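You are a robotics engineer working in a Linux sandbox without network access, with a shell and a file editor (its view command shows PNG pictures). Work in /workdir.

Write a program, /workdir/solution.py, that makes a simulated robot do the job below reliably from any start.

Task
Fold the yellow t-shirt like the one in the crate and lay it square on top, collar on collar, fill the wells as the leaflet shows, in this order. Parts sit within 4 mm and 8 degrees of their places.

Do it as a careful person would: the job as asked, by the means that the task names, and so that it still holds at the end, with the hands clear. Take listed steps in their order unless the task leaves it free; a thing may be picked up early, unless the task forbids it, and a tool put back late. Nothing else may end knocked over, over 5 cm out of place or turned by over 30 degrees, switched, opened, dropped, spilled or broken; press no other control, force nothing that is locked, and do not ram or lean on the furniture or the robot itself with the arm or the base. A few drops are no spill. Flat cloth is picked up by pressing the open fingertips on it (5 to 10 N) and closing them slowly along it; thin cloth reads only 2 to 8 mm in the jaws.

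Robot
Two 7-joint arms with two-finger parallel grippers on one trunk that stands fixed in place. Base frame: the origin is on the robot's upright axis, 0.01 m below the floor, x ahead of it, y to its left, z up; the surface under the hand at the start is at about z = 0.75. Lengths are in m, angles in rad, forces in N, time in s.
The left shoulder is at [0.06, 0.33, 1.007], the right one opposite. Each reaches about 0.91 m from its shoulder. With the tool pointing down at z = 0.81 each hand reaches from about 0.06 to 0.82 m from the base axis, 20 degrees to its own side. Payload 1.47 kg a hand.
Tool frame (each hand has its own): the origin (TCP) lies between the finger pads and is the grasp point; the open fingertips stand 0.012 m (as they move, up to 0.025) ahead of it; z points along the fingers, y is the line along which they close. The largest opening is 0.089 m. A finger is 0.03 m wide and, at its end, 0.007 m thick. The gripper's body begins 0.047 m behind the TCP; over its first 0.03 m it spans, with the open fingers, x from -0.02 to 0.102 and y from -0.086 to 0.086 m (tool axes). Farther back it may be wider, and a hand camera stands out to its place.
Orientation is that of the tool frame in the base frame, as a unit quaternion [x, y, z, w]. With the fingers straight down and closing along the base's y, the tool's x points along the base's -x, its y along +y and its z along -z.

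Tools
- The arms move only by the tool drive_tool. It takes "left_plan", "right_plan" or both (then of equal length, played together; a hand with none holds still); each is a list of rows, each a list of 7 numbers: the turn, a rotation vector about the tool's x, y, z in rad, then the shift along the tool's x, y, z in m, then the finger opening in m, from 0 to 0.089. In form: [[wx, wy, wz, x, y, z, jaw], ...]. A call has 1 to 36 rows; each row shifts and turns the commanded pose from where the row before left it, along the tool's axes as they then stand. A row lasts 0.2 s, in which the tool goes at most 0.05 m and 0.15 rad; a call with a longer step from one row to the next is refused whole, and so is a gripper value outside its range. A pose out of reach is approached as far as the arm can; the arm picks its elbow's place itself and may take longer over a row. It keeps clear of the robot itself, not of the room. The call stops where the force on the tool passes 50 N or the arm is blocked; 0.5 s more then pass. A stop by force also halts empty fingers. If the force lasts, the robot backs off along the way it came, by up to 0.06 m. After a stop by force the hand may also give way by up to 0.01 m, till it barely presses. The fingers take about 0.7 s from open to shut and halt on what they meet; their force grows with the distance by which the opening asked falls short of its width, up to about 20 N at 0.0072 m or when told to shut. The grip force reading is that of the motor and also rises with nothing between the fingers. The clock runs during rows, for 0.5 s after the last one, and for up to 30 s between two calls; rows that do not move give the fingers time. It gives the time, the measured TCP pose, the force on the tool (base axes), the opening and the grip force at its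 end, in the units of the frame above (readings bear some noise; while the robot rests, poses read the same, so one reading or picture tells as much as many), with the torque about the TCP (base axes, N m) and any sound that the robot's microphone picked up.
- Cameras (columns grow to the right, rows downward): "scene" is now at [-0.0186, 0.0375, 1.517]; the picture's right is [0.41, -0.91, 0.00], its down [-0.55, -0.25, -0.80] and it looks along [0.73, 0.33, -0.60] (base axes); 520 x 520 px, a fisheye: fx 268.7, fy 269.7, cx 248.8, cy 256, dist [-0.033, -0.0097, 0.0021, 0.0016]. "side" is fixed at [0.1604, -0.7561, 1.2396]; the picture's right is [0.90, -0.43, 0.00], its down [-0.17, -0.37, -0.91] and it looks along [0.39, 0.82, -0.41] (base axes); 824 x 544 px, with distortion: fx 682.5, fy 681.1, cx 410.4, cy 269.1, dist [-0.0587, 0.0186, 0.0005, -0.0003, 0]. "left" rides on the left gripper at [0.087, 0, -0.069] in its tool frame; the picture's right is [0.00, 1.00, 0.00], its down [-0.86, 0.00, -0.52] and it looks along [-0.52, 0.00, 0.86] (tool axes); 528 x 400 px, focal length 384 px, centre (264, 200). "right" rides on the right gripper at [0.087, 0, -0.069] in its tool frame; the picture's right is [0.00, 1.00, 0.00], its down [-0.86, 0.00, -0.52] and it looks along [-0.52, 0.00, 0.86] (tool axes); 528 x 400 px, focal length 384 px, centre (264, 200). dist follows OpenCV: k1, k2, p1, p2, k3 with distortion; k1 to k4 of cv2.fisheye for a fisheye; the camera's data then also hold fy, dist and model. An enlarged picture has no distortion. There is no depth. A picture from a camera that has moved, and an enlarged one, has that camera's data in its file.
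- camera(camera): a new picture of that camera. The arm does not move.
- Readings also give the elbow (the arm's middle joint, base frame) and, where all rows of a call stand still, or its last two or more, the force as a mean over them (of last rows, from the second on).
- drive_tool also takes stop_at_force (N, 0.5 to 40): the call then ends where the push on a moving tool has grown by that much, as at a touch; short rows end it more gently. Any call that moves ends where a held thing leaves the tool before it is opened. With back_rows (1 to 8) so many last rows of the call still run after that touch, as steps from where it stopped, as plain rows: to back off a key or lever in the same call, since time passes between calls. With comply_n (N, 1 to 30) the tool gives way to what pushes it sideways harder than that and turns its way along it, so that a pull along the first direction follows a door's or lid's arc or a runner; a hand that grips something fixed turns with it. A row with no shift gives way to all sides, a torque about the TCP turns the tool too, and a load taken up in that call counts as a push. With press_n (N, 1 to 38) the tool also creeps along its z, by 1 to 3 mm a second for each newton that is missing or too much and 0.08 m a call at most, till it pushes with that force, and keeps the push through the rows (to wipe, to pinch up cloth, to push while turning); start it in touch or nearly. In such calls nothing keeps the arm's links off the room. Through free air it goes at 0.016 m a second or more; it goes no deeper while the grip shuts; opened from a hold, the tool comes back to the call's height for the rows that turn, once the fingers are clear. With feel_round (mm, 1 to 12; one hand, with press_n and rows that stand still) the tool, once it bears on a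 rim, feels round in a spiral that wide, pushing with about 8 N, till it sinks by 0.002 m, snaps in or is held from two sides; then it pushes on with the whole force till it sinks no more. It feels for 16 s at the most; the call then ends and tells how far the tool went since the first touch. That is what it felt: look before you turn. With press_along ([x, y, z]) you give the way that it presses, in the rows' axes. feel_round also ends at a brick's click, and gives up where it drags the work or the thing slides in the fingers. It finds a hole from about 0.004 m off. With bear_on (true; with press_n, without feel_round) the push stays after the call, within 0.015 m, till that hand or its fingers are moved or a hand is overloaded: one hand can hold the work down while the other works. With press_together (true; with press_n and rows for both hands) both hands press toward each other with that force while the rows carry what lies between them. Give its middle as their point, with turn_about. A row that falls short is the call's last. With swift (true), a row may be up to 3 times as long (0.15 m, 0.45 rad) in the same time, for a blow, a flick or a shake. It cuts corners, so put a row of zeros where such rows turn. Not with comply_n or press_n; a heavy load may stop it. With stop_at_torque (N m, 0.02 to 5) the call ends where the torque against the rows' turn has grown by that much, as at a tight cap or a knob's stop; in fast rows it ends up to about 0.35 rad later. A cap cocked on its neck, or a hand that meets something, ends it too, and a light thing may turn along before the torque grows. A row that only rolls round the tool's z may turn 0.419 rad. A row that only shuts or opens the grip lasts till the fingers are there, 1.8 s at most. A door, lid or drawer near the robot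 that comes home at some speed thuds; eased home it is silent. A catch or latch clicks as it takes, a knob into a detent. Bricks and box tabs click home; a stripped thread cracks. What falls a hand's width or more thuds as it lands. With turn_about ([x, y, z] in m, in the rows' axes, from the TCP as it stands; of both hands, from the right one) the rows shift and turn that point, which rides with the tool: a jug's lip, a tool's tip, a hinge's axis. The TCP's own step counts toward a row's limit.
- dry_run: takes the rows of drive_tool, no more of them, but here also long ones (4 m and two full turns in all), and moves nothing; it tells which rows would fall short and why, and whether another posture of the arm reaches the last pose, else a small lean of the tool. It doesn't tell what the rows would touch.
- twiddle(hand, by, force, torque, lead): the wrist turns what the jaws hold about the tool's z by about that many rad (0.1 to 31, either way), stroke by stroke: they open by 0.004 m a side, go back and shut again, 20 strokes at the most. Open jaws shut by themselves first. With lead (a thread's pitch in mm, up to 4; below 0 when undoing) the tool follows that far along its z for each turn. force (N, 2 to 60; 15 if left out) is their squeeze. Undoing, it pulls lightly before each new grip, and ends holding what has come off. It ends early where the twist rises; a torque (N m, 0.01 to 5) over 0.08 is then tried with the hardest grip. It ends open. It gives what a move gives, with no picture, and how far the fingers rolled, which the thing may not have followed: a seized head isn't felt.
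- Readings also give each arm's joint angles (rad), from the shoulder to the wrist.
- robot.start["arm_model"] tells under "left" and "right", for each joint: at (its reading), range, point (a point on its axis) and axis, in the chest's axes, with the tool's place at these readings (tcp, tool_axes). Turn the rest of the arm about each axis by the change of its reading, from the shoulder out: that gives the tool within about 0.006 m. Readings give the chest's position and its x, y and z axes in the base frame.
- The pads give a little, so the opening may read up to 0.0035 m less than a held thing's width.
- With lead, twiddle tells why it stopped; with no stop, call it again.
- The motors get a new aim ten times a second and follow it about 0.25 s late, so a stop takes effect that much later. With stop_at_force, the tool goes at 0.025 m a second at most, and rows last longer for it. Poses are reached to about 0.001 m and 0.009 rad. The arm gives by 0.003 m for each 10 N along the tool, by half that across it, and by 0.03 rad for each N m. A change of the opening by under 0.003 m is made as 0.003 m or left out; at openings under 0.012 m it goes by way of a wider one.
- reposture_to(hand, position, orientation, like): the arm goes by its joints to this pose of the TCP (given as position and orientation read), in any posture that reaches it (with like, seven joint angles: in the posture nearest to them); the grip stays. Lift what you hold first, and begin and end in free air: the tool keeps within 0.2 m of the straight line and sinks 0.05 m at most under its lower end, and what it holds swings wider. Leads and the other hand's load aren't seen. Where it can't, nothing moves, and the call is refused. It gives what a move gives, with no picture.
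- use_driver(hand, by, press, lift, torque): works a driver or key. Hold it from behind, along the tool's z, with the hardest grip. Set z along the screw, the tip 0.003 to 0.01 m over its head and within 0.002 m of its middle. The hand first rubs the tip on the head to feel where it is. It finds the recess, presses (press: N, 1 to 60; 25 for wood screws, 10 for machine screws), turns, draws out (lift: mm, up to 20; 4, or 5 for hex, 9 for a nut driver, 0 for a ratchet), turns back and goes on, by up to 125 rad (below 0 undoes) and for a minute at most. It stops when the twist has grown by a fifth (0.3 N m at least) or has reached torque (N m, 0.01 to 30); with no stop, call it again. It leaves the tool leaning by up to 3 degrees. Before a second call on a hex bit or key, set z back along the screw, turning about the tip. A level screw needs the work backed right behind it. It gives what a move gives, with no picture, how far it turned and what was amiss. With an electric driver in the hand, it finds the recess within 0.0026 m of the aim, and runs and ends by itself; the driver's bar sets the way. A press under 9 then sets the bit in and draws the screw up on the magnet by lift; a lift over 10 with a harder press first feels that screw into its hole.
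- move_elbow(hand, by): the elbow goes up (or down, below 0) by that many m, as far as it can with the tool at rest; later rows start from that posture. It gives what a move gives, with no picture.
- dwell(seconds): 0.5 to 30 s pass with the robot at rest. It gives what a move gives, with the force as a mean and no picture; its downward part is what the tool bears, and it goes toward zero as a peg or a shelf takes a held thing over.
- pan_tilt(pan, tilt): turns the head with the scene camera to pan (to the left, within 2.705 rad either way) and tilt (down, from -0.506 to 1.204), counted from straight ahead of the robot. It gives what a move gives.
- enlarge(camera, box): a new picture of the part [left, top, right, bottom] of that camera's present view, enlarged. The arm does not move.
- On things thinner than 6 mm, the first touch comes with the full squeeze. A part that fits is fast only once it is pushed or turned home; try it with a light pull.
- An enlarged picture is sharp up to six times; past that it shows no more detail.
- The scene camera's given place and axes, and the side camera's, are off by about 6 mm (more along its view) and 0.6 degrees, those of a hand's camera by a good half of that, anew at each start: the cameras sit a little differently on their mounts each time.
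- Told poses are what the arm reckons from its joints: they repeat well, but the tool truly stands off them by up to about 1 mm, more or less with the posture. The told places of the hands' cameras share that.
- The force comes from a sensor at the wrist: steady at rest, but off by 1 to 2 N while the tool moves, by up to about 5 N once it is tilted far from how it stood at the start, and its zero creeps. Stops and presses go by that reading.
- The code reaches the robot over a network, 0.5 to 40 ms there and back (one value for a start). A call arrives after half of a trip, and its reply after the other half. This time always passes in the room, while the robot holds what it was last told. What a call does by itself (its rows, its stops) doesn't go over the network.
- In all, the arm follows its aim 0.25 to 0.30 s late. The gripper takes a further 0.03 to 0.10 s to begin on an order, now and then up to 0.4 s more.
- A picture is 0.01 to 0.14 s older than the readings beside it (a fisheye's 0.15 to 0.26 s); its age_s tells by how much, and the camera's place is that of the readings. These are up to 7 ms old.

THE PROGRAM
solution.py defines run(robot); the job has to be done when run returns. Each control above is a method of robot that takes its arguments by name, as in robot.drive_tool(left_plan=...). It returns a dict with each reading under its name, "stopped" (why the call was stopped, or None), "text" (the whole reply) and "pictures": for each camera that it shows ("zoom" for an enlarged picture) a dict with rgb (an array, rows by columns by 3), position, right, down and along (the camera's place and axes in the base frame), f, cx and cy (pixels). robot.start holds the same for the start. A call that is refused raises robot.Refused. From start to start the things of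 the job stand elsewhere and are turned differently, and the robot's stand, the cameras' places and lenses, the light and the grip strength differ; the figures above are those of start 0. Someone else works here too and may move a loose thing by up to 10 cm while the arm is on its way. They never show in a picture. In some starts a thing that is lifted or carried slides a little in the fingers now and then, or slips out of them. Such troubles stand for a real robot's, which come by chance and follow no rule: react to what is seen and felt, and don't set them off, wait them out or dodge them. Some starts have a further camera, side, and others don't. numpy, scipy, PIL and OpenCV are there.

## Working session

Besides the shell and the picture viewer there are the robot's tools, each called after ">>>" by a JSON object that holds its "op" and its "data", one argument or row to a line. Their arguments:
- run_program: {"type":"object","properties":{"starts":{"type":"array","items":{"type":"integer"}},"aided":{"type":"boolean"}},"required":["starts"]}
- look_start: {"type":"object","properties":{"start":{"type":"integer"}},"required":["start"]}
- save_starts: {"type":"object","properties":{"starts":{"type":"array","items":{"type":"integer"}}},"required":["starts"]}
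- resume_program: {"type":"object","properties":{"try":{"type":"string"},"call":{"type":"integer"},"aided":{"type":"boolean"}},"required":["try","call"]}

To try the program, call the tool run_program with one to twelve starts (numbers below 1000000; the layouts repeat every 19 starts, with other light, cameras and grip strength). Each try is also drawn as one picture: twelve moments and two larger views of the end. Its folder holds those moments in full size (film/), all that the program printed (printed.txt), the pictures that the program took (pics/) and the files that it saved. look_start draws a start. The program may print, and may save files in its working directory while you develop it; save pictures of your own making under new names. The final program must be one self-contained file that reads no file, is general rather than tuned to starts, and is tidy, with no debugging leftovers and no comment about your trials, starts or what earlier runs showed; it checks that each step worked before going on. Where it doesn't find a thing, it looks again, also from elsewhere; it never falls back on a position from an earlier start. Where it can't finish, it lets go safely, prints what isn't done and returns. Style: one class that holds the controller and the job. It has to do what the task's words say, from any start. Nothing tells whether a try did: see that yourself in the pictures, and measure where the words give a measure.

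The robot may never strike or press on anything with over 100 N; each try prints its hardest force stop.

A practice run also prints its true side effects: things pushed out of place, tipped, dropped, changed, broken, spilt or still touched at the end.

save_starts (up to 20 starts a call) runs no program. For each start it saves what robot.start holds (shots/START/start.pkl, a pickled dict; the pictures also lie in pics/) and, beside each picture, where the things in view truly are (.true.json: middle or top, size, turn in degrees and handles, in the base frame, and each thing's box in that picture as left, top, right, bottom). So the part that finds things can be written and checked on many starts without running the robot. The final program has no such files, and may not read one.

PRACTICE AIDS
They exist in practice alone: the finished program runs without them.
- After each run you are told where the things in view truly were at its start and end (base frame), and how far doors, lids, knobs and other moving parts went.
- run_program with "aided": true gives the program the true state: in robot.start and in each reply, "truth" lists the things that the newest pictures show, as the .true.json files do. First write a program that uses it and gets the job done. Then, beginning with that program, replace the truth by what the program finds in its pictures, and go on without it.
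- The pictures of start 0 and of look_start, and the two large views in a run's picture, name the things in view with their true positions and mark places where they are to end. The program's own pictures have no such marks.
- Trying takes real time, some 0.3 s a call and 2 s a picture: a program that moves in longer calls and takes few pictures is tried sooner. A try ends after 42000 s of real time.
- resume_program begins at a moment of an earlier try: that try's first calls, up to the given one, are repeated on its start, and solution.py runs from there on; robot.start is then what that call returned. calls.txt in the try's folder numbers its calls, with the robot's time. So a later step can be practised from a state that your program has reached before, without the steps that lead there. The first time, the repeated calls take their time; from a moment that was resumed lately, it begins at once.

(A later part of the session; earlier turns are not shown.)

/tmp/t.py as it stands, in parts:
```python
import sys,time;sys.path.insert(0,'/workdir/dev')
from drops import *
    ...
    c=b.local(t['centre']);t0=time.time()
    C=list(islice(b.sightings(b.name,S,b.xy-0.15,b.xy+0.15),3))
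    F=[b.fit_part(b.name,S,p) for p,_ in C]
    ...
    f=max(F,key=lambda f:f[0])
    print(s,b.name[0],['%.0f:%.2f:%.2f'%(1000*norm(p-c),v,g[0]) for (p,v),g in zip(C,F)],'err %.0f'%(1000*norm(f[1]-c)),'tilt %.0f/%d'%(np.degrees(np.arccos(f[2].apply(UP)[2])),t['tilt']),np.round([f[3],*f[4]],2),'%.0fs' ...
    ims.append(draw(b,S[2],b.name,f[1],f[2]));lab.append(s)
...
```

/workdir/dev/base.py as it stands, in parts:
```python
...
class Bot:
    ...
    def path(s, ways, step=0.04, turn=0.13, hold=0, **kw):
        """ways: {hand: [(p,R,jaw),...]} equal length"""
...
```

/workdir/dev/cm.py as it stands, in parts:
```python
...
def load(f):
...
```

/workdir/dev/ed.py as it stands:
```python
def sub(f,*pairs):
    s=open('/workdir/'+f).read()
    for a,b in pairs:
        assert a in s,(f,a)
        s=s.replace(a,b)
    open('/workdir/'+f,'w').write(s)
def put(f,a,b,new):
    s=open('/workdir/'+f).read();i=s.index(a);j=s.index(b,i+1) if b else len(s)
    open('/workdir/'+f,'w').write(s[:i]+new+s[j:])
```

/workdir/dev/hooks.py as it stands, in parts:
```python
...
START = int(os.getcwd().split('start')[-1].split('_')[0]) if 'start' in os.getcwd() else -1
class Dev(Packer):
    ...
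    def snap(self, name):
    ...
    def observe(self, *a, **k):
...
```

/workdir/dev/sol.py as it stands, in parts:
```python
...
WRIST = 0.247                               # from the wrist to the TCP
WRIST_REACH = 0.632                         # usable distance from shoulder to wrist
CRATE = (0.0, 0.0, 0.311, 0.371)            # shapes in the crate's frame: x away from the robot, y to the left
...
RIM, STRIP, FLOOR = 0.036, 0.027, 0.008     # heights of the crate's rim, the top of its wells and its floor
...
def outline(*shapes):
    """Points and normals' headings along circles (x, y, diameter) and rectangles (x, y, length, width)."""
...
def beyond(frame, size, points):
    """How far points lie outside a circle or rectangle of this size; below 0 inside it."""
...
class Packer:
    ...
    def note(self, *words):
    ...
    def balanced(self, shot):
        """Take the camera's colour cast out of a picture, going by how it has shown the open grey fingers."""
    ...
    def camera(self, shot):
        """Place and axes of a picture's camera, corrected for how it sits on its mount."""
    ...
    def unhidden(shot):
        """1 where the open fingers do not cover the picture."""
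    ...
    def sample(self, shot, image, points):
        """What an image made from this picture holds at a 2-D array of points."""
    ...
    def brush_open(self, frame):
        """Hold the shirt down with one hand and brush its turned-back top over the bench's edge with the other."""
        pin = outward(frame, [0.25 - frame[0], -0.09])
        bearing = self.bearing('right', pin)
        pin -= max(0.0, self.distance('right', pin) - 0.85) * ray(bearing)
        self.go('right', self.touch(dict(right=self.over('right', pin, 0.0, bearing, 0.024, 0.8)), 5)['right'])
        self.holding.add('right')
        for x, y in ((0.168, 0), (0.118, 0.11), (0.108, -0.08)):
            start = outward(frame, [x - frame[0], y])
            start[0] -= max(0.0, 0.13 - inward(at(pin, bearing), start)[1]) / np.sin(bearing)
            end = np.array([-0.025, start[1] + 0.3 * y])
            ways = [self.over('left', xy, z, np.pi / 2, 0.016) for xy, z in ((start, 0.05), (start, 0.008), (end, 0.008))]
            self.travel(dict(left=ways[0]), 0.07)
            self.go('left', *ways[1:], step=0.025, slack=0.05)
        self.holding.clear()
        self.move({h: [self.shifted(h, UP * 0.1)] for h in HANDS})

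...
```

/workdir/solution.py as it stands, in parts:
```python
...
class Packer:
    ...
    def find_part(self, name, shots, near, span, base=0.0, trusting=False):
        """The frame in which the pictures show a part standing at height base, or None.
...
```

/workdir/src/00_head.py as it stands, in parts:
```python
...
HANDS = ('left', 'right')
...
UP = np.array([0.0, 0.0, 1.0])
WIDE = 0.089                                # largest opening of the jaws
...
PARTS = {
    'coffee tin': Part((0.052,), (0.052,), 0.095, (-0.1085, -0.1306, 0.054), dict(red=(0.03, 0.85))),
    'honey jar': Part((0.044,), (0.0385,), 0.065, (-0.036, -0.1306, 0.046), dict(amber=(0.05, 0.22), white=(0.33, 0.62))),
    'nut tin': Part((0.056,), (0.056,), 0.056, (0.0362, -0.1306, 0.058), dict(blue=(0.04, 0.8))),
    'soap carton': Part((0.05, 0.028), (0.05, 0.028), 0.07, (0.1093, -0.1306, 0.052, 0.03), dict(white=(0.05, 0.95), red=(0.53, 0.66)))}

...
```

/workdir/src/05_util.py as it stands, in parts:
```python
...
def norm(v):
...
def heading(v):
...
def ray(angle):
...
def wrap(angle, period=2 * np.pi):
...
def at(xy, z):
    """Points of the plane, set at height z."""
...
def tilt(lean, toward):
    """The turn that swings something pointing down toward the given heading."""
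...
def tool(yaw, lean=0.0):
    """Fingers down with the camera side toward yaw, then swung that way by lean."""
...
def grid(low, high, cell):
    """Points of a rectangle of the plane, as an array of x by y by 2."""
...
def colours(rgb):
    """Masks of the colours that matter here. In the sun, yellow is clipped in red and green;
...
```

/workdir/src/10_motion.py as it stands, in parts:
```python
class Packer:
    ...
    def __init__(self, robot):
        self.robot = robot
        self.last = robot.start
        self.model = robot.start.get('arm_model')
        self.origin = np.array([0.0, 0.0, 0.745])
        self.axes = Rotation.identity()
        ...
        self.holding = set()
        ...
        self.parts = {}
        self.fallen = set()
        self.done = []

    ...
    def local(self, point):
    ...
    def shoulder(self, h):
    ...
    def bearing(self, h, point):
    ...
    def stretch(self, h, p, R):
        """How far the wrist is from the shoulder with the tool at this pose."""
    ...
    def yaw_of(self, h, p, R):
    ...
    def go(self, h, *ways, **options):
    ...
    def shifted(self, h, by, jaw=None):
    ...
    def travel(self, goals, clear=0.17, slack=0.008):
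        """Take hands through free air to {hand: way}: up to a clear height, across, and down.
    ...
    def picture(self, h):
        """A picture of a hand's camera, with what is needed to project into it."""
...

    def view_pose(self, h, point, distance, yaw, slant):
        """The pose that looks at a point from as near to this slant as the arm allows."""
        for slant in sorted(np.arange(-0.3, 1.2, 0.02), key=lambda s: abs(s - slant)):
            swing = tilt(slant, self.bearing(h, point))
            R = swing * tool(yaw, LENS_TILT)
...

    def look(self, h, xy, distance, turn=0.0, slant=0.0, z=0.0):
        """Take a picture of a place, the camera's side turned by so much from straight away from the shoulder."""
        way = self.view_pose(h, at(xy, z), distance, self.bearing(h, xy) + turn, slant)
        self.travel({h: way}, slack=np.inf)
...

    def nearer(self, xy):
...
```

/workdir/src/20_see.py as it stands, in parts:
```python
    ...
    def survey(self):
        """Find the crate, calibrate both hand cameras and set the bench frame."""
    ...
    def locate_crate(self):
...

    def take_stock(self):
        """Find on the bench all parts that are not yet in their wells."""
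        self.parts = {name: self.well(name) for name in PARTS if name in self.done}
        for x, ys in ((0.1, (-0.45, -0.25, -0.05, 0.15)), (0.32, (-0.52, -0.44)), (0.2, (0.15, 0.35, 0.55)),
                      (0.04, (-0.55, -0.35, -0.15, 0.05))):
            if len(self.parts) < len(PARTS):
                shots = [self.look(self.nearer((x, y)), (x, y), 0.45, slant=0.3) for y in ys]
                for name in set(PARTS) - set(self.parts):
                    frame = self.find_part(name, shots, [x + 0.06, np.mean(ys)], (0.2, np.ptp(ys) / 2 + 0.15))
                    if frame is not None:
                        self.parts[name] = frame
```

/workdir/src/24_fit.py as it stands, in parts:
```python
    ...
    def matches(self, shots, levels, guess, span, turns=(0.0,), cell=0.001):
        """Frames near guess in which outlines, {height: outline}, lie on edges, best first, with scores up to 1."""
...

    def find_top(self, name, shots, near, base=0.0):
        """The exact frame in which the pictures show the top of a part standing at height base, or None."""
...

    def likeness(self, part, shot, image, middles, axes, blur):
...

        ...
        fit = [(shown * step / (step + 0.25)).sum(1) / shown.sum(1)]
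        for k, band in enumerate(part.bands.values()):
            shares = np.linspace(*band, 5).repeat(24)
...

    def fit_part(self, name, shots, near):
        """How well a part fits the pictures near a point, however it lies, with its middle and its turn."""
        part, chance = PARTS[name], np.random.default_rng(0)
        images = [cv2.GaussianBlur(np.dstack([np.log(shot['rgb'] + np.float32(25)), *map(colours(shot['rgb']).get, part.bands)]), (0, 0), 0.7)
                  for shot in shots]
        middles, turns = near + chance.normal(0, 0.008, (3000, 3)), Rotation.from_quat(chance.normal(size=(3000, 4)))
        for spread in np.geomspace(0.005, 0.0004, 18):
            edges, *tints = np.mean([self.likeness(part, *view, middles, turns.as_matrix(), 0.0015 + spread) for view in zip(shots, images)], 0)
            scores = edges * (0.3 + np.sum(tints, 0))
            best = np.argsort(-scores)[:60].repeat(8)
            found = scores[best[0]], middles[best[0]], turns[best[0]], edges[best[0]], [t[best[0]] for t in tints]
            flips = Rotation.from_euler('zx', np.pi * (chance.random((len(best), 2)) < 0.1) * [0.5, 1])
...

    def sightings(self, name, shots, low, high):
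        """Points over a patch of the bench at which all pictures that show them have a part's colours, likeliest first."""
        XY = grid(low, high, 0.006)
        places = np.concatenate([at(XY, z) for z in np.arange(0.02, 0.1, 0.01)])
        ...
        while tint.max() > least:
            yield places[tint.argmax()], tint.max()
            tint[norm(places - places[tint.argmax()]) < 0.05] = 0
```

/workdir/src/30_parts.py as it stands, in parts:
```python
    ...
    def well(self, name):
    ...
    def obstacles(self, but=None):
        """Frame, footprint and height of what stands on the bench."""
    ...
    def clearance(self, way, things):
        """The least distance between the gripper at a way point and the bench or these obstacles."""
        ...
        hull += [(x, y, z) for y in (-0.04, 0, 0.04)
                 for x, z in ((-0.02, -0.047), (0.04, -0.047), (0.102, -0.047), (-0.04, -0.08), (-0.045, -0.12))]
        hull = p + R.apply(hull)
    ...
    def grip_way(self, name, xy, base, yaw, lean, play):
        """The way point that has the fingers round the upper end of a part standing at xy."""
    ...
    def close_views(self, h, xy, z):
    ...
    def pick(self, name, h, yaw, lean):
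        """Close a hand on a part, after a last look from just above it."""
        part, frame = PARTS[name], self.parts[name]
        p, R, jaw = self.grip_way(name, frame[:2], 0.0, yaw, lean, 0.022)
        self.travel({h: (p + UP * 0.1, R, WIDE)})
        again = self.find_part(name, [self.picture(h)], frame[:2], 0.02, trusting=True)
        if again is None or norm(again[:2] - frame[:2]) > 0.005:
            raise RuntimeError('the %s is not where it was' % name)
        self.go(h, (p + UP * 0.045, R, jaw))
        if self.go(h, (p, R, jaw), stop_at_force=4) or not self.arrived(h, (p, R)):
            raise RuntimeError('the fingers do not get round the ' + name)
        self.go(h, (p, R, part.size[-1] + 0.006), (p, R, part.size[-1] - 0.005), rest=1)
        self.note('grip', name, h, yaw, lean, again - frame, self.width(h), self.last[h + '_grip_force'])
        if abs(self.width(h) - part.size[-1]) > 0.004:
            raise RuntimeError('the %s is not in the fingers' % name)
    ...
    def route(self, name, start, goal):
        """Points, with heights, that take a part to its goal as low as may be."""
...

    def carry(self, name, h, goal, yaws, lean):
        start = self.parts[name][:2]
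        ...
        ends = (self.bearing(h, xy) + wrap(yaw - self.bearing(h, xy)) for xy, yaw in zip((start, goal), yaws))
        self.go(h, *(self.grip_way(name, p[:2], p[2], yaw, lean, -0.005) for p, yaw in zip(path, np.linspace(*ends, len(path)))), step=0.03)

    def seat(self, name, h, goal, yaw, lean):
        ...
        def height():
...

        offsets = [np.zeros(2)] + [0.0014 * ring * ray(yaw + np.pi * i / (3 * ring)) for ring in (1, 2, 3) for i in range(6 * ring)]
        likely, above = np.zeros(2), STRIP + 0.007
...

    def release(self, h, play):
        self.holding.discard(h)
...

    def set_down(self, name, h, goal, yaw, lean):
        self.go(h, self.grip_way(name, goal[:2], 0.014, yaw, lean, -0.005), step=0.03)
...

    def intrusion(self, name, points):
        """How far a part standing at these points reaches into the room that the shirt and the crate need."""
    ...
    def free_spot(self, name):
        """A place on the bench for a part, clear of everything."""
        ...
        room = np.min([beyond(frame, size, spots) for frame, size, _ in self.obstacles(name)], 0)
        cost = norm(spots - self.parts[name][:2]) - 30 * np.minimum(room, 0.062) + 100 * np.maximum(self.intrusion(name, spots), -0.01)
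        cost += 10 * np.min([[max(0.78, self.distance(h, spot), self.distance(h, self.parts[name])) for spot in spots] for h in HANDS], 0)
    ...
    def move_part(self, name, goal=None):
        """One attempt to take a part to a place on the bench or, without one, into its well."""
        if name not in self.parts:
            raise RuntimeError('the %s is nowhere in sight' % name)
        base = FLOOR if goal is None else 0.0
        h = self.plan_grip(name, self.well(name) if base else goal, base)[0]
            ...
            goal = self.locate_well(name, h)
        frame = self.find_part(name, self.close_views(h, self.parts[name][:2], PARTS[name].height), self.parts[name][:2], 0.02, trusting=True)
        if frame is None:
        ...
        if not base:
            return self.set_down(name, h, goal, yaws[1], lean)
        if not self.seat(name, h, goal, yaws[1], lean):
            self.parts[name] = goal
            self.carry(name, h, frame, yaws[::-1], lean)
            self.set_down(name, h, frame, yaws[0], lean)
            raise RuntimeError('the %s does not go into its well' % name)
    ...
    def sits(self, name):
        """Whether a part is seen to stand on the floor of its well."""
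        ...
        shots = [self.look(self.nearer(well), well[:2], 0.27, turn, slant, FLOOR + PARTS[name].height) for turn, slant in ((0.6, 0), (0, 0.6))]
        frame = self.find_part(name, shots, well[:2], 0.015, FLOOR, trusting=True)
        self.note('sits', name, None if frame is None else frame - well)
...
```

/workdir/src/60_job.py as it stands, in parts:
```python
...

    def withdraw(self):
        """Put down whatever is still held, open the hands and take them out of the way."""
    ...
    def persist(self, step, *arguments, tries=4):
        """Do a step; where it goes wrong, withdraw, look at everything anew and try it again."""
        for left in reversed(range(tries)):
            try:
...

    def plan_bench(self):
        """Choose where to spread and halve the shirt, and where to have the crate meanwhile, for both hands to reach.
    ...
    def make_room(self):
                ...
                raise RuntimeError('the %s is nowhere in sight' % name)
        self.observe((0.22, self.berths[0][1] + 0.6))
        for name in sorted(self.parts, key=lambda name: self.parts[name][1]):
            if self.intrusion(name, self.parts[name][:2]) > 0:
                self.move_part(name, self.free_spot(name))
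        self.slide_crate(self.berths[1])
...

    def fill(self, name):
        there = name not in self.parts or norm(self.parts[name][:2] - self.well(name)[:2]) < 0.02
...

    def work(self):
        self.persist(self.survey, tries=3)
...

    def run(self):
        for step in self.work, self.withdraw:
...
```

```bash
cd /workdir && cat > tmp/e.py <<'E'
import sys;sys.path.insert(0,'dev')
from ed import *
sub('src/00_head.py',(", red=(0.53, 0.66)))}","))}\nLEAVES = dict(green=(0.68, 0.82))           # the band of their labels' leaves, which tells top from bottom"))
sub('src/24_fit.py',("enumerate(part.bands.values())","enumerate((LEAVES | part.bands).values())"),(".get, part.bands)",".get, LEAVES | part.bands)"),
("edges, *tints =","edges, leaves, *tints ="),
("edges * (0.3 + np.sum(tints, 0))","edges ** 2 * (1 + leaves) * np.exp(np.log(np.add(tints, 0.05)).mean(0)) * (turns.apply(UP)[:, 2] > -0.6)"),
("[t[best[0]] for t in tints]","[t[best[0]] for t in [leaves]+tints]"))
E
python tmp/e.py && python /tmp/t.py | grep -v " [cn] "
cat > dev/stock.py <<'E'
import sys,time;sys.path.insert(0,'/workdir/dev')
from cm import *
def stock(d):
    b=load(sorted(glob.glob(d+'/o*.pkl'))[0]) if glob.glob(d+'/o*.pkl') else None
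    if b is None: return
    b.jaw={h:WIDE for h in HANDS};b.greys={h:[] for h in HANDS};S=[b.balanced(s) for s in shots(d.split('/')[-1])[:26]]
    def aim(s):
        e,A=b.camera(s);return (e-A[:,2]*e[2]/A[2,2])[:2]
    i=min(range(12,len(S)-3),key=lambda i:norm(aim(S[i])-[0.1,-0.45])+0.001*i)
    return b,S[i:i+4]
if __name__=='__main__':
  for d in sorted(glob.glob('/workdir/runs/'+sys.argv[1])):
    r=stock(d)
    if not r: continue
    b,S=r;o=[]
    for name in PARTS:
        C=list(islice(b.sightings(name,S,[0,-0.56],[0.36,0.3]),3));F=[b.fit_part(name,S,p) for p,_ in C]
        if not F: o.append(name[0]+' NONE');continue
        f=max(F,key=lambda f:f[0])
        o.append('%s %s z%+.0f t%.0f'%(name[0],'/'.join(('%.0f' if norm(g[1]-f[1])<0.04 else '(%.0f)')%(100*g[0]) for g in F),1000*(f[1][2]-PARTS[name].height/2),np.degrees(np.arccos(f[2].apply(UP)[2]))))
    print(d[-4:],' | '.join(o),flush=True)
E
python - <<'E'
import sys;sys.path.insert(0,'/workdir/dev')
from ed import *
sub('src/24_fit.py',("""        part, chance = PARTS[name], np.random.default_rng(0)
""","""        part, chance = PARTS[name], np.random.default_rng(0)
        shots = [shot for shot in shots if self.sample(shot, self.unhidden(shot), near[None, None]) > 0.99]
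"""))
E
python dev/stock.py '035*' & python dev/stock.py '029*' > tmp/o.txt; wait; cat tmp/o.txt
```

```text
1000 h ['19:0.31:0.44', '45:0.18:0.44', '43:0.13:0.43'] err 2 tilt 50/50 [0.69 0.   0.89 0.84] 5s
1001 h ['14:0.33:0.41', '53:0.24:0.28', '40:0.15:0.41'] err 1 tilt 70/69 [0.69 0.   0.82 0.8 ] 5s
1002 h ['45:0.16:0.08', '31:0.12:0.11', '56:0.05:0.08'] err 41 tilt 108/3 [0.54 0.   0.21 0.45] 5s
1007 h ['23:0.22:0.31', '44:0.15:0.16', '43:0.13:0.09'] err 2 tilt 59/64 [0.73 0.02 0.32 0.81] 5s
1009 h ['14:0.33:0.44', '57:0.23:0.34'] err 2 tilt 90/90 [0.69 0.   0.84 0.91] 3s
1014 h ['20:0.12:0.16', '41:0.08:0.16'] err 3 tilt 89/90 [0.64 0.   0.12 0.87] 4s
1017 h ['13:0.27:0.38', '60:0.15:0.11'] err 1 tilt 90/90 [0.71 0.01 0.87 0.58] 4s
1000 s ['166:0.75:0.11', '9:0.75:0.49', '43:0.67:0.46'] err 8 tilt 117/0 [0.74 0.   0.85] 4s
1002 s ['8:0.84:0.72', '181:0.73:0.11', '53:0.60:0.56'] err 1 tilt 89/90 [0.83 0.16 0.85] 4s
1005 s ['167:0.89:0.08', '136:0.80:0.18', '147:0.73:0.10'] err 141 tilt 111/90 [0.5  0.   0.66] 4s
1012 s ['4:0.69:0.60', '154:0.62:0.08', '54:0.60:0.43'] err 1 tilt 89/90 [0.79 0.   0.92] 4s
1014 s ['158:0.91:0.17', '173:0.89:0.14', '8:0.74:0.48'] err 5 tilt 117/0 [0.74 0.   0.83] 4s
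1017 s ['12:0.75:0.46', '46:0.56:0.45', '42:0.49:0.36'] err 4 tilt 81/59 [0.69 0.14 0.81] 4s
1034 c 39/39 z+1 t1 | h 8/7/8 z+40 t116 | n NONE | s 23/20/22 z+36 t33
1036 c 36/36 z+1 t1 | h 9/(7)/(2) z+2 t1 | n 24/18 z-1 t4 | s (10)/37/(11) z+1 t1
1037 c 2/(2) z-39 t70 | h 10/8/(4) z-16 t92 | n 21 z+1 t2 | s (12)/(13)/43 z+1 t0
1071 c 26/25/(2) z-1 t1 | h 18/8/(4) z+1 t2 | n 36/16 z+1 t4 | s 18/(14)/18 z+25 t125
1127 c 39/37 z+1 t1 | h (9)/14/(9) z+1 t2 | n 38/21 z-0 t3 | s 49/(11)/(10) z+1 t1
1134 c 16/34 z+5 t2 | h (5)/18/(6) z+2 t1 | n 26/19 z-0 t2 | s (17)/(17)/17 z-26 t65
1135 c (3)/(5)/5 z-23 t29 | h 24/9/(4) z+3 t2 | n 24/16 z-1 t2 | s (15)/(22)/34 z+43 t40
1136 c 2/(2)/3 z-23 t31 | h 22/(8)/(6) z+0 t2 | n (7)/17 z+3 t4 | s 37/29/(7) z+0 t1
1140 c 38/38 z+0 t1 | h (5)/(7)/8 z+1 t2 | n (7)/18 z-1 t3 | s (21)/24/(7) z-10 t59
1141 c 31/16 z+0 t1 | h 13/(3)/(3) z-0 t2 | n 29 z+1 t1 | s (14)/(11)/39 z+2 t1
1149 c 35/35 z+0 t0 | h (7)/(7)/11 z-2 t3 | n 12/15 z+16 t7 | s 46/30/20 z-0 t0
t739 c 43/43 z+1 t1 | h 19/(5)/18 z+1 t2 | n 31 z-0 t3 | s (12)/50/(13) z-0 t1
t750 c 32/34/(1) z+2 t0 | h 17/(5)/(5) z+0 t3 | n 8 z+0 t5 | s (13)/47/(11) z+1 t1
t753 c 40/38 z-0 t1 | h (5)/(7)/11 z-33 t67 | n 21/8 z+1 t4 | s (13)/(13)/15 z-28 t62
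t784 c 12/(4)/(4) z-12 t1 | h 26/23/8 z+1 t1 | n 28/15 z+3 t3 | s 37/(24)/(17) z+1 t1
t785 c 33/19 z-2 t2 | h 28/23/27 z+1 t2 | n 26/12 z-3 t4 | s 29/(10)/(11) z+3 t112
t814 c 26/28 z+6 t1 | h 17/(5)/(8) z+3 t2 | n 28/19 z+0 t4 | s 25/(12)/(10) z+21 t36
t911 c 5/20/30 z-2 t1 | h 11/5/(6) z+1 t2 | n 30/16 z-1 t3 | s 34/20/(10) z+2 t1
t912 c 38/39 z+2 t1 | h 12/(6)/(7) z+2 t1 | n 21/(8) z-0 t3 | s 23/28/(10) z-16 t52
t913 c 31/13 z+1 t1 | h 15/7/6 z-1 t2 | n 28 z-1 t2 | s (17)/(15)/22 z-10 t114
t914 c 26/5 z-3 t2 | h 19/(8)/19 z+0 t1 | n 29/14 z-1 t3 | s (16)/(15)/24 z+40 t44
t915 c 6/10 z-8 t3 | h 16/(3)/(7) z-1 t1 | n 27/16 z-1 t5 | s 45/(24)/25 z+0 t1
t920 c 38/38 z+2 t1 | h 8/7/5 z+8 t126 | n 3/(3) z-32 t28 | s (16)/(15)/18 z+11 t20
```

```bash
cd /workdir && cat > tmp/e.py <<'E'
import sys;sys.path.insert(0,'dev')
from ed import *
put('src/24_fit.py',"    def find_top(self","    def sightings",'''    def tops(self, name, shots, near, span, base=0.0):
        """Frames in which the pictures show the top of a part standing at height base, best first, with their scores."""
        part = PARTS[name]
        turns = np.arange(0, np.pi, 0.1) if len(part.size) > 1 else (0.0,)
        return self.matches(shots, {base + part.height: outline((0, 0, *part.top))}, at(near[:2], 0.0), span, turns)

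    def find_top(self, name, shots, near, base=0.0):
        frame, score = next(self.tops(name, shots, near, 0.02, base))
        self.note('top', name, score)
        return frame if score > 0.4 else None

    def layers(self, name, shots):
        """Each picture with what tells a part in it: brightness, what is not hidden, and the masks of its colours."""
        return [(shot, cv2.GaussianBlur(np.dstack([np.log(shot['rgb'] + np.float32(25)), self.unhidden(shot),
                                                   *map(colours(shot['rgb']).get, LEAVES | PARTS[name].bands)]), (0, 0), 0.7))
                for shot in shots]

    def likeness(self, name, layers, middles, turns, blur):
        """How well a part in each of many poses fits the edges and the colours of the pictures."""
        part, axes, tally = PARTS[name], turns.as_matrix(), 0.0
        ring, normals, top, _ = (a[::2] for size in (part.size, part.top) for a in outline((0, 0, *size)))
        posts, half = ring if len(part.size) == 1 else np.sign(ring) * part.size / 2, part.height / 2
        for shot, image in layers:
            def seen(points):
                return self.sample(shot, image, middles[:, None] + points @ axes.swapaxes(1, 2))

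            eye = (self.camera(shot)[0] - middles)[:, None] @ axes
            facing = np.maximum(((eye[..., :2] - ring) * ray(normals)).sum(-1) / norm(eye), 0)
            aside = (eye[..., 0] * posts[:, 1] - eye[..., 1] * posts[:, 0]) / norm(eye[..., :2] - posts)
            sides = at(posts[np.stack([aside.argmin(1), aside.argmax(1)] * 12, 1)], np.linspace(-0.9, 0.6, 24) * half)
            edge = np.concatenate([sides, at(ring, -half) + 0 * eye, at(top, half) + 0 * eye], 1)
            shown = np.concatenate([facing >= 0, (facing > 0) | (eye[..., 2] < -half), (facing > 0) | (eye[..., 2] > half)], 1)
            across = np.cross(edge - eye, np.concatenate([[UP] * 24, *[at(ray(normals + np.pi / 2), 0.0)] * 2]))
            outer, inner = (seen(edge + side * blur * across / norm(across)[..., None]) for side in (1, -1))
            terms = [(1 - 0.25 / (0.25 + norm((outer - inner)[..., :3])), shown * (outer[..., 3] * inner[..., 3] > 0.98))]
            for k, band in enumerate((LEAVES | part.bands).values()):
                wall = seen(at(np.tile(ring, (5, 1)), np.linspace(*band, 5).repeat(24) * part.height - half))
                terms.append((wall[..., 4 + k], wall[..., 3] * np.tile(facing, 5)))
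            tally = tally + np.array([((value * weight).sum(1), weight.sum(1) + 0.5) for value, weight in terms])
        edges, leaves, *tints = tally[:, 0] / tally[:, 1]
        enough = np.minimum(tally[0, 1] / 100, 1)
        return enough * edges ** 3 * (1 + leaves) * np.exp(np.log(np.add(tints, 0.03)).mean(0))

    def find_standing(self, name, shots, near, span):
        """The frame in which the pictures show a part standing on the bench, or None."""
        frames, scores = map(np.array, zip(*islice(self.tops(name, shots, near, span), 12)))
        scores *= self.likeness(name, self.layers(name, shots), at(frames[:, :2], PARTS[name].height / 2),
                                Rotation.from_rotvec(frames[:, 2:] * UP), 0.003)
        self.dbg = frames, scores
        return frames[scores.argmax()] if scores.max() > 0.05 else None

    def fit_part(self, name, shots, near):
        """How well a part fits the pictures near a point, however it lies, with its middle and its turn."""
        layers, chance, found = self.layers(name, shots), np.random.default_rng(0), []
        for tipped in (0.0, 0.9, np.pi / 2):
            middles = near + chance.normal(0, [0.008, 0.008, 0.015], (1000, 3))
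            turns = Rotation.from_euler('zxz', chance.normal([0, tipped, 0], [9, 0.15, 9], (1000, 3)))
            for spread in np.geomspace(0.005, 0.0004, 16):
                scores = self.likeness(name, layers, middles, turns, 0.0015 + spread) * (turns.apply(UP)[:, 2] > -0.6)
                best = np.argsort(-scores)[:30].repeat(8)
                found.append((scores[best[0]], middles[best[0]], turns[best[0]]))
                flips = Rotation.from_euler('zx', np.pi * (chance.random((len(best), 2)) < 0.1) * [0.5, 1])
                middles = middles[best] + chance.normal(0, 0.8 * spread, (len(best), 3))
                turns = turns[best] * flips * Rotation.from_rotvec(chance.normal(0, 30 * spread, (len(best), 3)))
        return max(found, key=lambda fit: fit[0])

''')
E
python tmp/e.py; sed -i 's/,np.round(\[f\[3\],\*f\[4\]\],2)//' /tmp/t.py
python - <<'E'
import sys;sys.path.insert(0,'/workdir/dev')
from ed import *
put('dev/stock.py',"        C=list","    print(d[-4:]","""        b.find_standing(name,S,[0.16,-0.15],(0.2,0.45));F,V=b.dbg;ok=norm(F[:,:2]-b.parts[name][:2])<0.015
        o.append('%s %3.0f (%2.0f)'%(name[0],1000*V[ok].max(initial=0),1000*V[~ok].max()))
""")
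E
python dev/stock.py '035*' > tmp/o1.txt & (sleep 2; python dev/stock.py '029*' > tmp/o.txt); wait; paste tmp/o1.txt tmp/o.txt; python /tmp/t.py
```

```text
1034 c 219 ( 3) | h  42 ( 3) | n  30 ( 1) | s 144 (21)	t739 c 270 ( 1) | h  90 ( 5) | n 210 ( 1) | s 248 ( 5)
1036 c 155 ( 2) | h  49 ( 3) | n 115 ( 1) | s 195 ( 7)	t750 c 244 ( 3) | h 120 ( 4) | n 115 ( 2) | s 254 ( 7)
1037 c  52 ( 2) | h 112 ( 5) | n 138 ( 7) | s 269 ( 4)	t753 c 175 ( 2) | h  96 ( 5) | n 119 ( 3) | s 231 ( 8)
1071 c 163 ( 2) | h  78 ( 4) | n 156 ( 3) | s 244 ( 2)	t784 c 139 ( 1) | h 141 ( 3) | n  86 ( 2) | s 199 (10)
1127 c 208 ( 4) | h  50 ( 6) | n 203 ( 2) | s 305 ( 1)	t785 c 101 ( 1) | h 104 ( 4) | n  90 ( 2) | s 243 (10)
1134 c 137 ( 3) | h 110 ( 5) | n 148 ( 1) | s 256 ( 8)	t814 c 183 ( 2) | h  87 ( 6) | n 153 ( 3) | s 219 (36)
1135 c  43 ( 1) | h 111 ( 4) | n  75 ( 2) | s 165 (16)	t911 c  95 ( 2) | h  65 ( 4) | n 149 ( 3) | s 255 ( 8)
1136 c  79 ( 1) | h 119 ( 4) | n  85 ( 4) | s 183 ( 1)	t912 c 247 ( 1) | h 135 ( 5) | n 106 ( 2) | s 215 (14)
1140 c 257 ( 1) | h  72 ( 3) | n 102 ( 1) | s 104 (10)	t913 c 202 ( 1) | h  64 ( 4) | n 151 ( 1) | s 205 ( 4)
1141 c 223 ( 1) | h  51 ( 3) | n 198 ( 1) | s 235 (16)	t914 c 102 ( 2) | h 160 ( 4) | n 130 ( 3) | s 256 (13)
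1149 c 258 ( 2) | h  74 ( 3) | n 125 ( 2) | s 280 ( 2)	t915 c  95 ( 1) | h 144 ( 3) | n 104 ( 3) | s 267 ( 4)
	t920 c 164 ( 2) | h  62 ( 3) | n  65 ( 2) | s 125 ( 7)
1000 c ['25:0.86:0.33', '35:0.81:0.30', '68:0.50:0.20'] err 6 tilt 99/90 6s
1001 c ['18:0.86:0.35', '45:0.84:0.31', '33:0.64:0.31'] err 13 tilt 83/90 6s
1002 c ['7:0.86:0.33', '50:0.66:0.30', '44:0.65:0.31'] err 3 tilt 93/90 6s
1005 c ['25:0.75:0.35', '36:0.72:0.30', '68:0.43:0.20'] err 1 tilt 90/90 5s
1007 c ['53:0.36:0.27', '14:0.17:0.28'] err 3 tilt 2/0 4s
1014 c ['24:0.56:0.30', '29:0.49:0.31', '49:0.42:0.30'] err 2 tilt 90/90 6s
1017 c ['25:0.86:0.29', '37:0.77:0.26', '74:0.50:0.15'] err 3 tilt 88/90 6s
1000 h ['19:0.31:0.35', '45:0.18:0.35', '43:0.13:0.33'] err 2 tilt 47/50 7s
1001 h ['14:0.33:0.35', '53:0.24:0.31', '40:0.15:0.29'] err 1 tilt 77/69 6s
1002 h ['45:0.16:0.08', '31:0.12:0.13', '56:0.05:0.08'] err 1 tilt 4/3 7s
1007 h ['23:0.22:0.26', '44:0.15:0.25', '43:0.13:0.18'] err 10 tilt 50/64 7s
1009 h ['14:0.33:0.39', '57:0.23:0.34'] err 1 tilt 96/90 4s
1014 h ['20:0.12:0.12', '41:0.08:0.11'] err 20 tilt 100/90 5s
1017 h ['13:0.27:0.32', '60:0.15:0.26'] err 3 tilt 94/90 5s
1000 n ['11:0.65:0.31', '52:0.48:0.28'] err 2 tilt 92/90 4s
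1001 n ['9:0.75:0.29', '51:0.55:0.29'] err 1 tilt 91/90 4s
1002 n ['15:0.78:0.28', '64:0.53:0.21', '49:0.24:0.22'] err 7 tilt 92/90 5s
1003 n ['14:0.75:0.30', '63:0.48:0.26'] err 8 tilt 95/90 3s
1007 n ['22:0.76:0.32', '42:0.38:0.27', '68:0.28:0.28'] err 5 tilt 75/90 6s
1009 n ['10:0.80:0.30', '52:0.62:0.29'] err 1 tilt 93/90 4s
1014 n ['35:0.11:0.24', '35:0.05:0.24'] err 2 tilt 4/0 4s
1017 n ['36:0.41:0.30', '30:0.26:0.30'] err 2 tilt 18/19 4s
1000 s ['166:0.75:0.18', '9:0.75:0.48', '43:0.67:0.47'] err 0 tilt 2/0 5s
1002 s ['8:0.84:0.61', '181:0.73:0.19', '53:0.60:0.57'] err 8 tilt 92/90 6s
1005 s ['167:0.89:0.15', '136:0.80:0.08', '147:0.73:0.08'] err 170 tilt 85/90 6s
1012 s ['4:0.69:0.48', '154:0.62:0.08', '54:0.60:0.46'] err 1 tilt 88/90 6s
1014 s ['158:0.91:0.15', '173:0.89:0.14', '8:0.74:0.42'] err 4 tilt 2/0 6s
1017 s ['12:0.75:0.45', '46:0.56:0.37', '42:0.49:0.35'] err 9 tilt 75/59 5s
```

```bash
cd /workdir && cat > tmp/e.py <<'E'
import sys;sys.path.insert(0,'dev')
from ed import *
sub('src/24_fit.py',("                found.append((scores[best[0]], middles[best[0]], turns[best[0]]))\n","                found[tipped] = scores[best[0]], middles[best[0]], turns[best[0]]\n"),
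("default_rng(0), []","default_rng(0), {}"),("max(found, key","max(found.values(), key"),("        self.dbg = frames, scores\n",""),
("if scores.max() > 0.05 else","if scores.max() > (0.02 if len(PARTS[name].size) == 1 else 0.06) else"))
E
python tmp/e.py; sed -i 's/0.15),3))/0.15),5 if "soap" in b.name else 2))/' /tmp/t.py;  python /tmp/t.py | sed "s/:0\.[0-9]*:/:/g; s/'//g" | paste - -
```

```text
1000 c [25:0.27, 35:0.26] err 2 tilt 91/90 4s	1001 c [18:0.27, 45:0.25] err 2 tilt 89/90 4s
1002 c [7:0.28, 50:0.28] err 1 tilt 89/90 4s	1005 c [25:0.31, 36:0.30] err 2 tilt 92/90 4s
1007 c [53:0.26, 14:0.26] err 2 tilt 1/0 4s	1014 c [24:0.29, 29:0.29] err 2 tilt 90/90 4s
1017 c [25:0.25, 37:0.25] err 1 tilt 90/90 3s	1000 h [19:0.31, 45:0.31] err 2 tilt 50/50 4s
1001 h [14:0.28, 53:0.28] err 1 tilt 71/69 4s	1002 h [45:0.04, 31:0.13] err 1 tilt 4/3 5s
1007 h [23:0.24, 44:0.24] err 2 tilt 59/64 4s	1009 h [14:0.31, 57:0.31] err 2 tilt 91/90 4s
1014 h [20:0.10, 41:0.10] err 3 tilt 89/90 4s	1017 h [13:0.27, 60:0.26] err 1 tilt 91/90 4s
1000 n [11:0.26, 52:0.26] err 1 tilt 90/90 3s	1001 n [9:0.27, 51:0.27] err 1 tilt 91/90 3s
1002 n [15:0.22, 64:0.21] err 1 tilt 90/90 3s	1003 n [14:0.25, 63:0.25] err 1 tilt 89/90 3s
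1007 n [22:0.28, 42:0.24] err 1 tilt 90/90 3s	1009 n [10:0.28, 52:0.28] err 1 tilt 91/90 2s
1014 n [35:0.23, 35:0.23] err 1 tilt 3/0 3s	1017 n [36:0.29, 30:0.29] err 2 tilt 18/19 3s
1000 s [166:0.13, 9:0.48, 43:0.47, 113:0.17, 157:0.12] err 1 tilt 1/0 8s	1002 s [8:0.59, 181:0.15, 53:0.53, 166:0.13, 157:0.16] err 1 tilt 90/90 8s
1005 s [167:0.10, 136:0.08, 147:0.08, 25:0.35, 171:0.08] err 1 tilt 89/90 9s	1012 s [4:0.48, 154:0.06, 54:0.46, 170:0.03, 120:0.02] err 1 tilt 89/90 8s
1014 s [158:0.09, 173:0.09, 8:0.40, 166:0.14, 42:0.40] err 1 tilt 1/0 9s	1017 s [12:0.38, 46:0.37, 42:0.35, 63:0.26] err 0 tilt 61/59 7s
```

View /workdir/tmp/a.png

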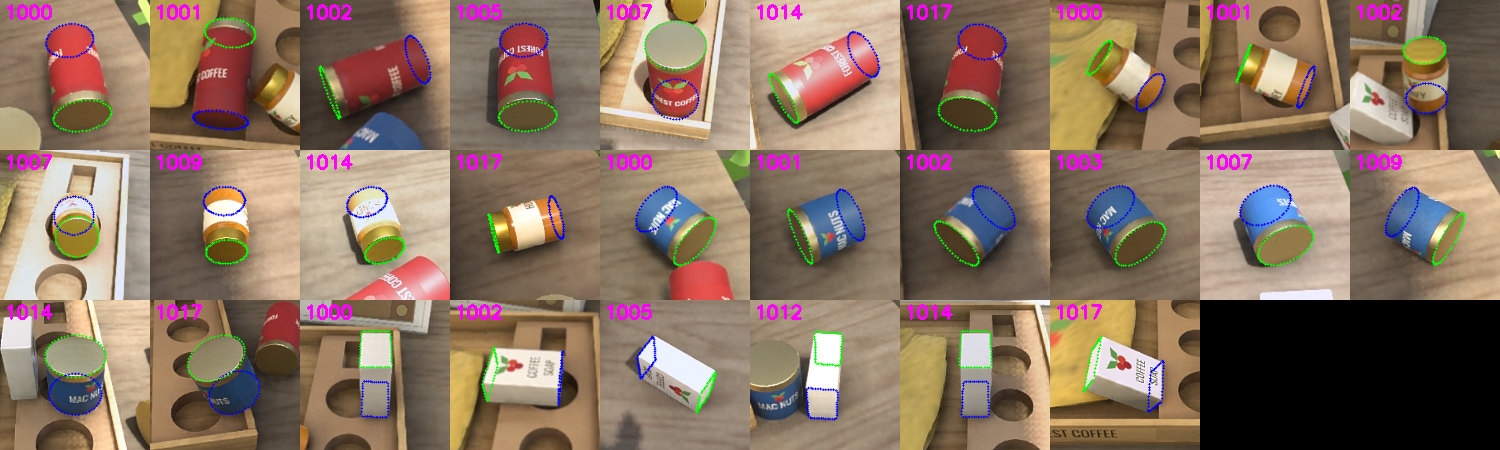

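```bash
cd /workdir
cat > tmp/e.py <<'E'
import sys;sys.path.insert(0,'dev')
from ed import *
sub('src/10_motion.py',("def view_pose(self, h, point, distance, yaw, slant):","def view_pose(self, h, point, distance, yaw, slant, around):"),
("swing = tilt(slant, self.bearing(h, point))","swing = tilt(slant, self.bearing(h, point)) * tilt(around, self.bearing(h, point) + np.pi / 2)"),
("slant=0.0, z=0.0):","slant=0.0, z=0.0, around=0.0):"),("+ turn, slant)","+ turn, slant, around)"),
("""from straight away from the shoulder.\"\"\"""","""from straight away from the shoulder.
        The view slants away from the shoulder, and by around to the left.\"\"\""""),("        self.fallen = set()\n",""))
sub('src/24_fit.py',("yield places[tint.argmax()], tint.max()","yield places[tint.argmax()]"),
("def sightings(self, name, shots, low, high):","def sightings(self, name, shots):"),("over a patch of the bench","over the bench"),("grid(low, high, 0.006)","grid([0.0, -0.62], [0.5, 0.7], 0.007)"))
put('src/20_see.py',"    def take_stock",None,'''    def take_stock(self):
        """See which parts sit in their wells, find the others, and stand up again any that has fallen."""
        self.done = [name for name in self.done if name not in PARTS or self.sits(name)]
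        self.parts, shots = {name: self.well(name) for name in PARTS if name in self.done}, []
        for x, ys in ((0.1, (-0.45, -0.25, -0.05, 0.15)), (0.32, (-0.52, -0.36, -0.2, -0.04)), (0.2, (0.15, 0.35, 0.55)),
                      (0.04, (-0.55, -0.35, -0.15, 0.05))):
            if len(self.parts) < len(PARTS):
                shots += [self.look(self.nearer((x, y)), (x, y), 0.45, slant=0.4) for y in ys]
                for name in set(PARTS) - set(self.parts):
                    frame = self.find_standing(name, shots[-len(ys):], [x + 0.06, np.mean(ys)], (0.2, np.ptp(ys) / 2 + 0.15))
                    if frame is not None and beyond(self.crate, CRATE[2:], frame[:2]) > 0:
                        self.parts[name] = frame
        for name in PARTS:
            if name not in self.parts:
                self.recover(name, *self.find_fallen(name, shots))

    def find_fallen(self, name, shots):
        """Look closely at the places where pictures show a part's colours. Gives its middle and its turn."""
        fits, enough = [(0.0,)], 0.08 if len(PARTS[name].size) == 1 else 0.2
        for place in islice(self.sightings(name, shots), 12):
            views = [self.look(self.nearer(place), place[:2], 0.31, 0.0, slant, place[2], around)
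                     for slant, around in ((0.75, 0), (0.15, 0.55), (-0.3, 0), (0.15, -0.55))]
            fits.append(self.fit_part(name, views, self.fit_part(name, views, place)[1]))
            self.note('FALLEN', name, place, *fits[-1][:2], fits[-1][2].apply(UP))
            if fits[-1][0] > enough + 0.1:
                break
        score, *pose = max(fits, key=lambda fit: fit[0])
        if score < enough:
            raise RuntimeError('the %s is nowhere in sight' % name)
        return pose
''')
sub('src/30_parts.py',("(0.102, -0.047), (-0.04","(0.102, -0.047), (0.115, -0.075), (-0.04"),
("self.find_part(name, [self.picture(h)], frame[:2], 0.02, trusting=True)","self.find_top(name, [self.picture(h)], frame)"),
("self.find_part(name, self.close_views(h, self.parts[name][:2], PARTS[name].height), self.parts[name][:2], 0.02, trusting=True)",
 "self.find_top(name, self.close_views(h, self.parts[name][:2], PARTS[name].height), self.parts[name])"),
("self.find_part(name, shots, well[:2], 0.015, FLOOR, trusting=True)","self.find_top(name, shots, well, FLOOR)"),
("""        if name not in self.parts:
            raise RuntimeError('the %s is nowhere in sight' % name)
        base =""","        base ="),
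("""        part, frame = PARTS[name], self.parts[name]
""","        frame = self.parts[name]\n"),
("""        self.go(h, (p + UP * 0.045, R, jaw))
""","""        self.grasp(name, h, p, R, PARTS[name].size[-1])

    def grasp(self, name, h, p, R, width):
        self.go(h, (p + UP * 0.045, R, width + 0.022))
"""),("self.go(h, (p, R, jaw), stop_at_force=4)","self.go(h, (p, R, width + 0.022), stop_at_force=4)"),
("(p, R, part.size[-1] + 0.006), (p, R, part.size[-1] - 0.005)","(p, R, width + 0.006), (p, R, width - 0.005)"),
("name, h, yaw, lean, again - frame, self.width(h)","name, h, R.apply(UP), self.width(h)"),("abs(self.width(h) - part.size[-1])","abs(self.width(h) - width)"),
("def carry(self, name, h, goal, yaws, lean):","def carry(self, name, h, goal, yaws, lean, higher=0.0):"),("p[:2], p[2], yaw, lean, -0.005)","p[:2], p[2] + higher, yaw, lean, -0.005)"),
("yaws[::-1], lean)","yaws[::-1], lean, 0.02)"),
("self.set_down(name, h, goal, yaws[1], lean)","self.set_down(name, h, goal, self.grip_way(name, goal[:2], 0.0, yaws[1], lean, -0.005))"),
("self.set_down(name, h, frame, yaws[0], lean)","self.set_down(name, h, frame, self.grip_way(name, frame[:2], 0.0, yaws[0], lean, -0.005))"),
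("+ 100 * np.maximum(self.intrusion(name, spots), -0.01)","\n        cost += 100 * np.maximum(self.intrusion(name, spots), -0.01) if self.berths else 0.0"),("0.062) \n","0.062)\n"))
put('src/30_parts.py',"        offsets = [np.zeros(2)]","    def release",'''        rings = [0.0014 * ring * ray(yaw + np.pi * (i // 2 / (3 * ring) + i % 2 + 1)) for ring in (1, 2) for i in range(6 * ring)]
        jams = 0
        for offset in [np.zeros(2)] + rings:
            self.go(h, way(offset, STRIP + 0.006), rest=1)
            if not self.go(h, way(offset, STRIP - 0.007), step=0.0012, stop_at_force=2.5) or height() < STRIP - 0.004:
                self.go(h, way(offset, FLOOR - 0.003), step=0.002, stop_at_force=7)
                self.note('seated', offset, height(), self.last[h + '_wrist_force'])
                if height() < STRIP - 0.009:
                    return True
                jams += 1
            blocked = height() > STRIP + 0.003
            self.note('rim', offset, height())
            self.go(h, way(offset, max(height(), STRIP) + 0.006))
            if blocked or jams == 3:
                break
        return False

''')
put('src/30_parts.py',"    def set_down","    def intrusion",'''    def set_down(self, name, h, goal, way):
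        p, R, jaw = way
        self.go(h, (p + UP * 0.018, R, jaw), step=0.03)
        self.go(h, (p - UP * 0.005, R, jaw), step=0.002, stop_at_force=3)
        self.parts[name] = goal
        self.release(h, 0.014)

    def awkwardness(self, h, way, things):
        """How badly a way point suits an arm, for its reach, the turn of its wrist and the room round the gripper."""
        p, R, _ = way
        ahead = (p - R.apply(UP * WRIST) - self.shoulder(h))[:2] @ ray(self.bearing(h, p))
        turn = abs(self.yaw_of(h, p, R) - self.bearing(h, p))
        short = self.stretch(h, p, R) - WRIST_REACH + 0.01, 0.18 - ahead, turn - 2.7, 0.002 - self.clearance(way, things)
        return 150 * np.maximum(short, 0).sum() + 0.03 * turn ** 2 + 1 + R.apply(UP)[2] + abs(R.apply([0, 1, 0])[2])

    def recover(self, name, middle, turn):
        """Take a part from however it lies or stands, turn it upright and set it on a free spot."""
        part, things = PARTS[name], self.obstacles(name)
        self.parts[name] = at(middle[:2], heading(turn.apply([1, 0, 0])))
        foot, upright = middle - UP * part.height / 2, turn.apply(UP)[2] > 0.99
        if upright and foot[2] < 0.006 and beyond(self.crate, CRATE[2:], foot[:2]) > 0:
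            return
        if upright and norm(foot - at(self.well(name)[:2], FLOOR)) < 0.004:
            return self.done.append(name)
        goal, plans = self.free_spot(name), []
        for h, lean in product(HANDS, np.arange(-0.7, 1.25, 0.1)):
            def way(middle, turn, yaw, jaw):
                R = turn * tool(yaw, lean)
                return middle + turn.apply(UP * max(part.height / 2 - 0.03, 0.004)) - R.apply(UP * 0.006), R, jaw

            puts = [way(at(goal[:2], part.height / 2), Rotation.identity(), self.bearing(h, goal) + yaw, part.size[0] + 0.014)
                    for yaw in np.arange(-2.4, 2.5, 0.3)]
            cost, put = min(((self.awkwardness(h, put, things), put) for put in puts), key=lambda option: option[0])
            for k, lift in product(range(48) if len(part.size) == 1 else (0, 12, 24, 36), (0, 0.005, 0.01)):
                width = part.size[0 if k % 24 else -1]
                p, R, jaw = way(middle + UP * lift, turn, k * np.pi / 24, width + 0.022)
                if R.apply(UP)[2] < -0.3:
                    plans.append((cost + 40 * lift + self.awkwardness(h, (p, R, jaw), things), h, p, R, put[1], width))
        cost, h, p, R, S, width = min(plans, key=lambda plan: plan[0])
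        self.note('RECOVER', cost, h, R.apply(UP), S.apply(UP), goal)
        if cost > 3:
            raise RuntimeError('there is no way to grip the ' + name)
        self.travel({h: (p + UP * 0.1, R, WIDE)})
        self.grasp(name, h, p, R, width)
        self.go(h, self.shifted(h, UP * 0.09), step=0.02)
        q = at(goal[:2], part.height / 2) + (S * R.inv()).apply(p - middle)
        self.travel({h: (q + UP * 0.03, S, self.jaw[h])})
        self.set_down(name, h, goal, (q, S, self.jaw[h]))

''')
put('src/60_job.py',"        for left in reversed","    def plan_bench",'''        for attempt in range(tries):
            try:
                if attempt:
                    self.withdraw()
                    if self.line is not None:
                        self.locate_crate()
                        self.take_stock()
                return step(*arguments)
            except (RuntimeError, self.robot.Refused) as trouble:
                if attempt == tries - 1:
                    raise
                print('Trying again:', trouble)
                self.trouble()

''')
sub('src/60_job.py',("""        for name in PARTS:
            if name not in self.parts:
                raise RuntimeError('the %s is nowhere in sight' % name)
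        self.observe((0.22, self.berths[0][1] + 0.6))
""","""        self.observe((0.22, self.berths[0][1] + 0.6))
        if not self.parts:
            self.take_stock()
"""))
put('src/60_job.py',"    def fill(self","    def run(",'''    def fill_wells(self):
        for name in PARTS:
            if name not in self.done:
                self.move_part(name)
                self.done.append(name)
                self.parts[name] = self.well(name)
                if not self.sits(name):
                    raise RuntimeError('the %s does not sit in its well' % name)

    def work(self):
        self.persist(self.survey, tries=3)
        self.plan_bench()
        self.persist(self.make_room, tries=8)
        self.persist(self.pack_shirt, tries=self.V.get('tries', 4))
        for berth in self.berths[2], self.berths[0]:
            self.persist(self.slide_crate, berth)
        self.berths = []
        self.persist(self.fill_wells, tries=14)

''')
put('dev/hooks.py',"    def withdraw","    def work","""    def trouble(self):
        print('   AT', [(f.name, f.lineno) for f in traceback.extract_tb(sys.exc_info()[2])]); self.snap('trouble')
""")
E
python tmp/e.py
cat > dev/d6.py <<'E'

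class Drop(Dev):
    dropped = set(); rng = np.random.default_rng(max(START, 0))
    def carry(self, name, h, goal, yaws, lean, higher=0.0):
        if name in self.dropped: return super().carry(name, h, goal, yaws, lean, higher)
        self.dropped.add(name); start = self.parts[name][:2]
        path = self.route(name, start, goal[:2])
        ends = (self.bearing(h, xy) + wrap(yaw - self.bearing(h, xy)) for xy, yaw in zip((start, goal), yaws))
        W = [self.grip_way(name, p[:2], p[2], yaw, lean, -0.005) for p, yaw in zip(path, np.linspace(*ends, len(path)))]
        d = beyond(self.crate, CRATE[2:], path[:, :2]); k = max(1, min(np.argmax(d < self.rng.uniform(-0.04, 0.03)), len(W) - 2))
        self.go(h, *W[:k + 1], step=0.03); self.go(h, (*W[k][:2], WIDE), rest=2)
        raise RuntimeError('dropped on purpose')
    def trouble(self):
        print('   AT', [(f.name, f.lineno) for f in traceback.extract_tb(sys.exc_info()[2])])
    def recover(self, name, middle, turn):
        for t in self.robot.camera(camera=self.nearer(middle)).get('truth', []):
            if t['name'] == name: self.note('ERR', name, middle - self.local(t['centre']), t.get('tilt'))
        return super().recover(name, middle, turn)
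def run(robot):
    b = Drop(robot); b.survey(); b.plan_bench(); b.observe((0.22, b.berths[0][1] + 0.6)); b.take_stock(); b.berths = []; b.done = ['shirt']
    b.persist(b.fill_wells, tries=10); b.withdraw(); print(b.done)
E
sh mk.sh dev/hooks.py dev/d6.py dev/tail.py
```

```text
(no output)
```

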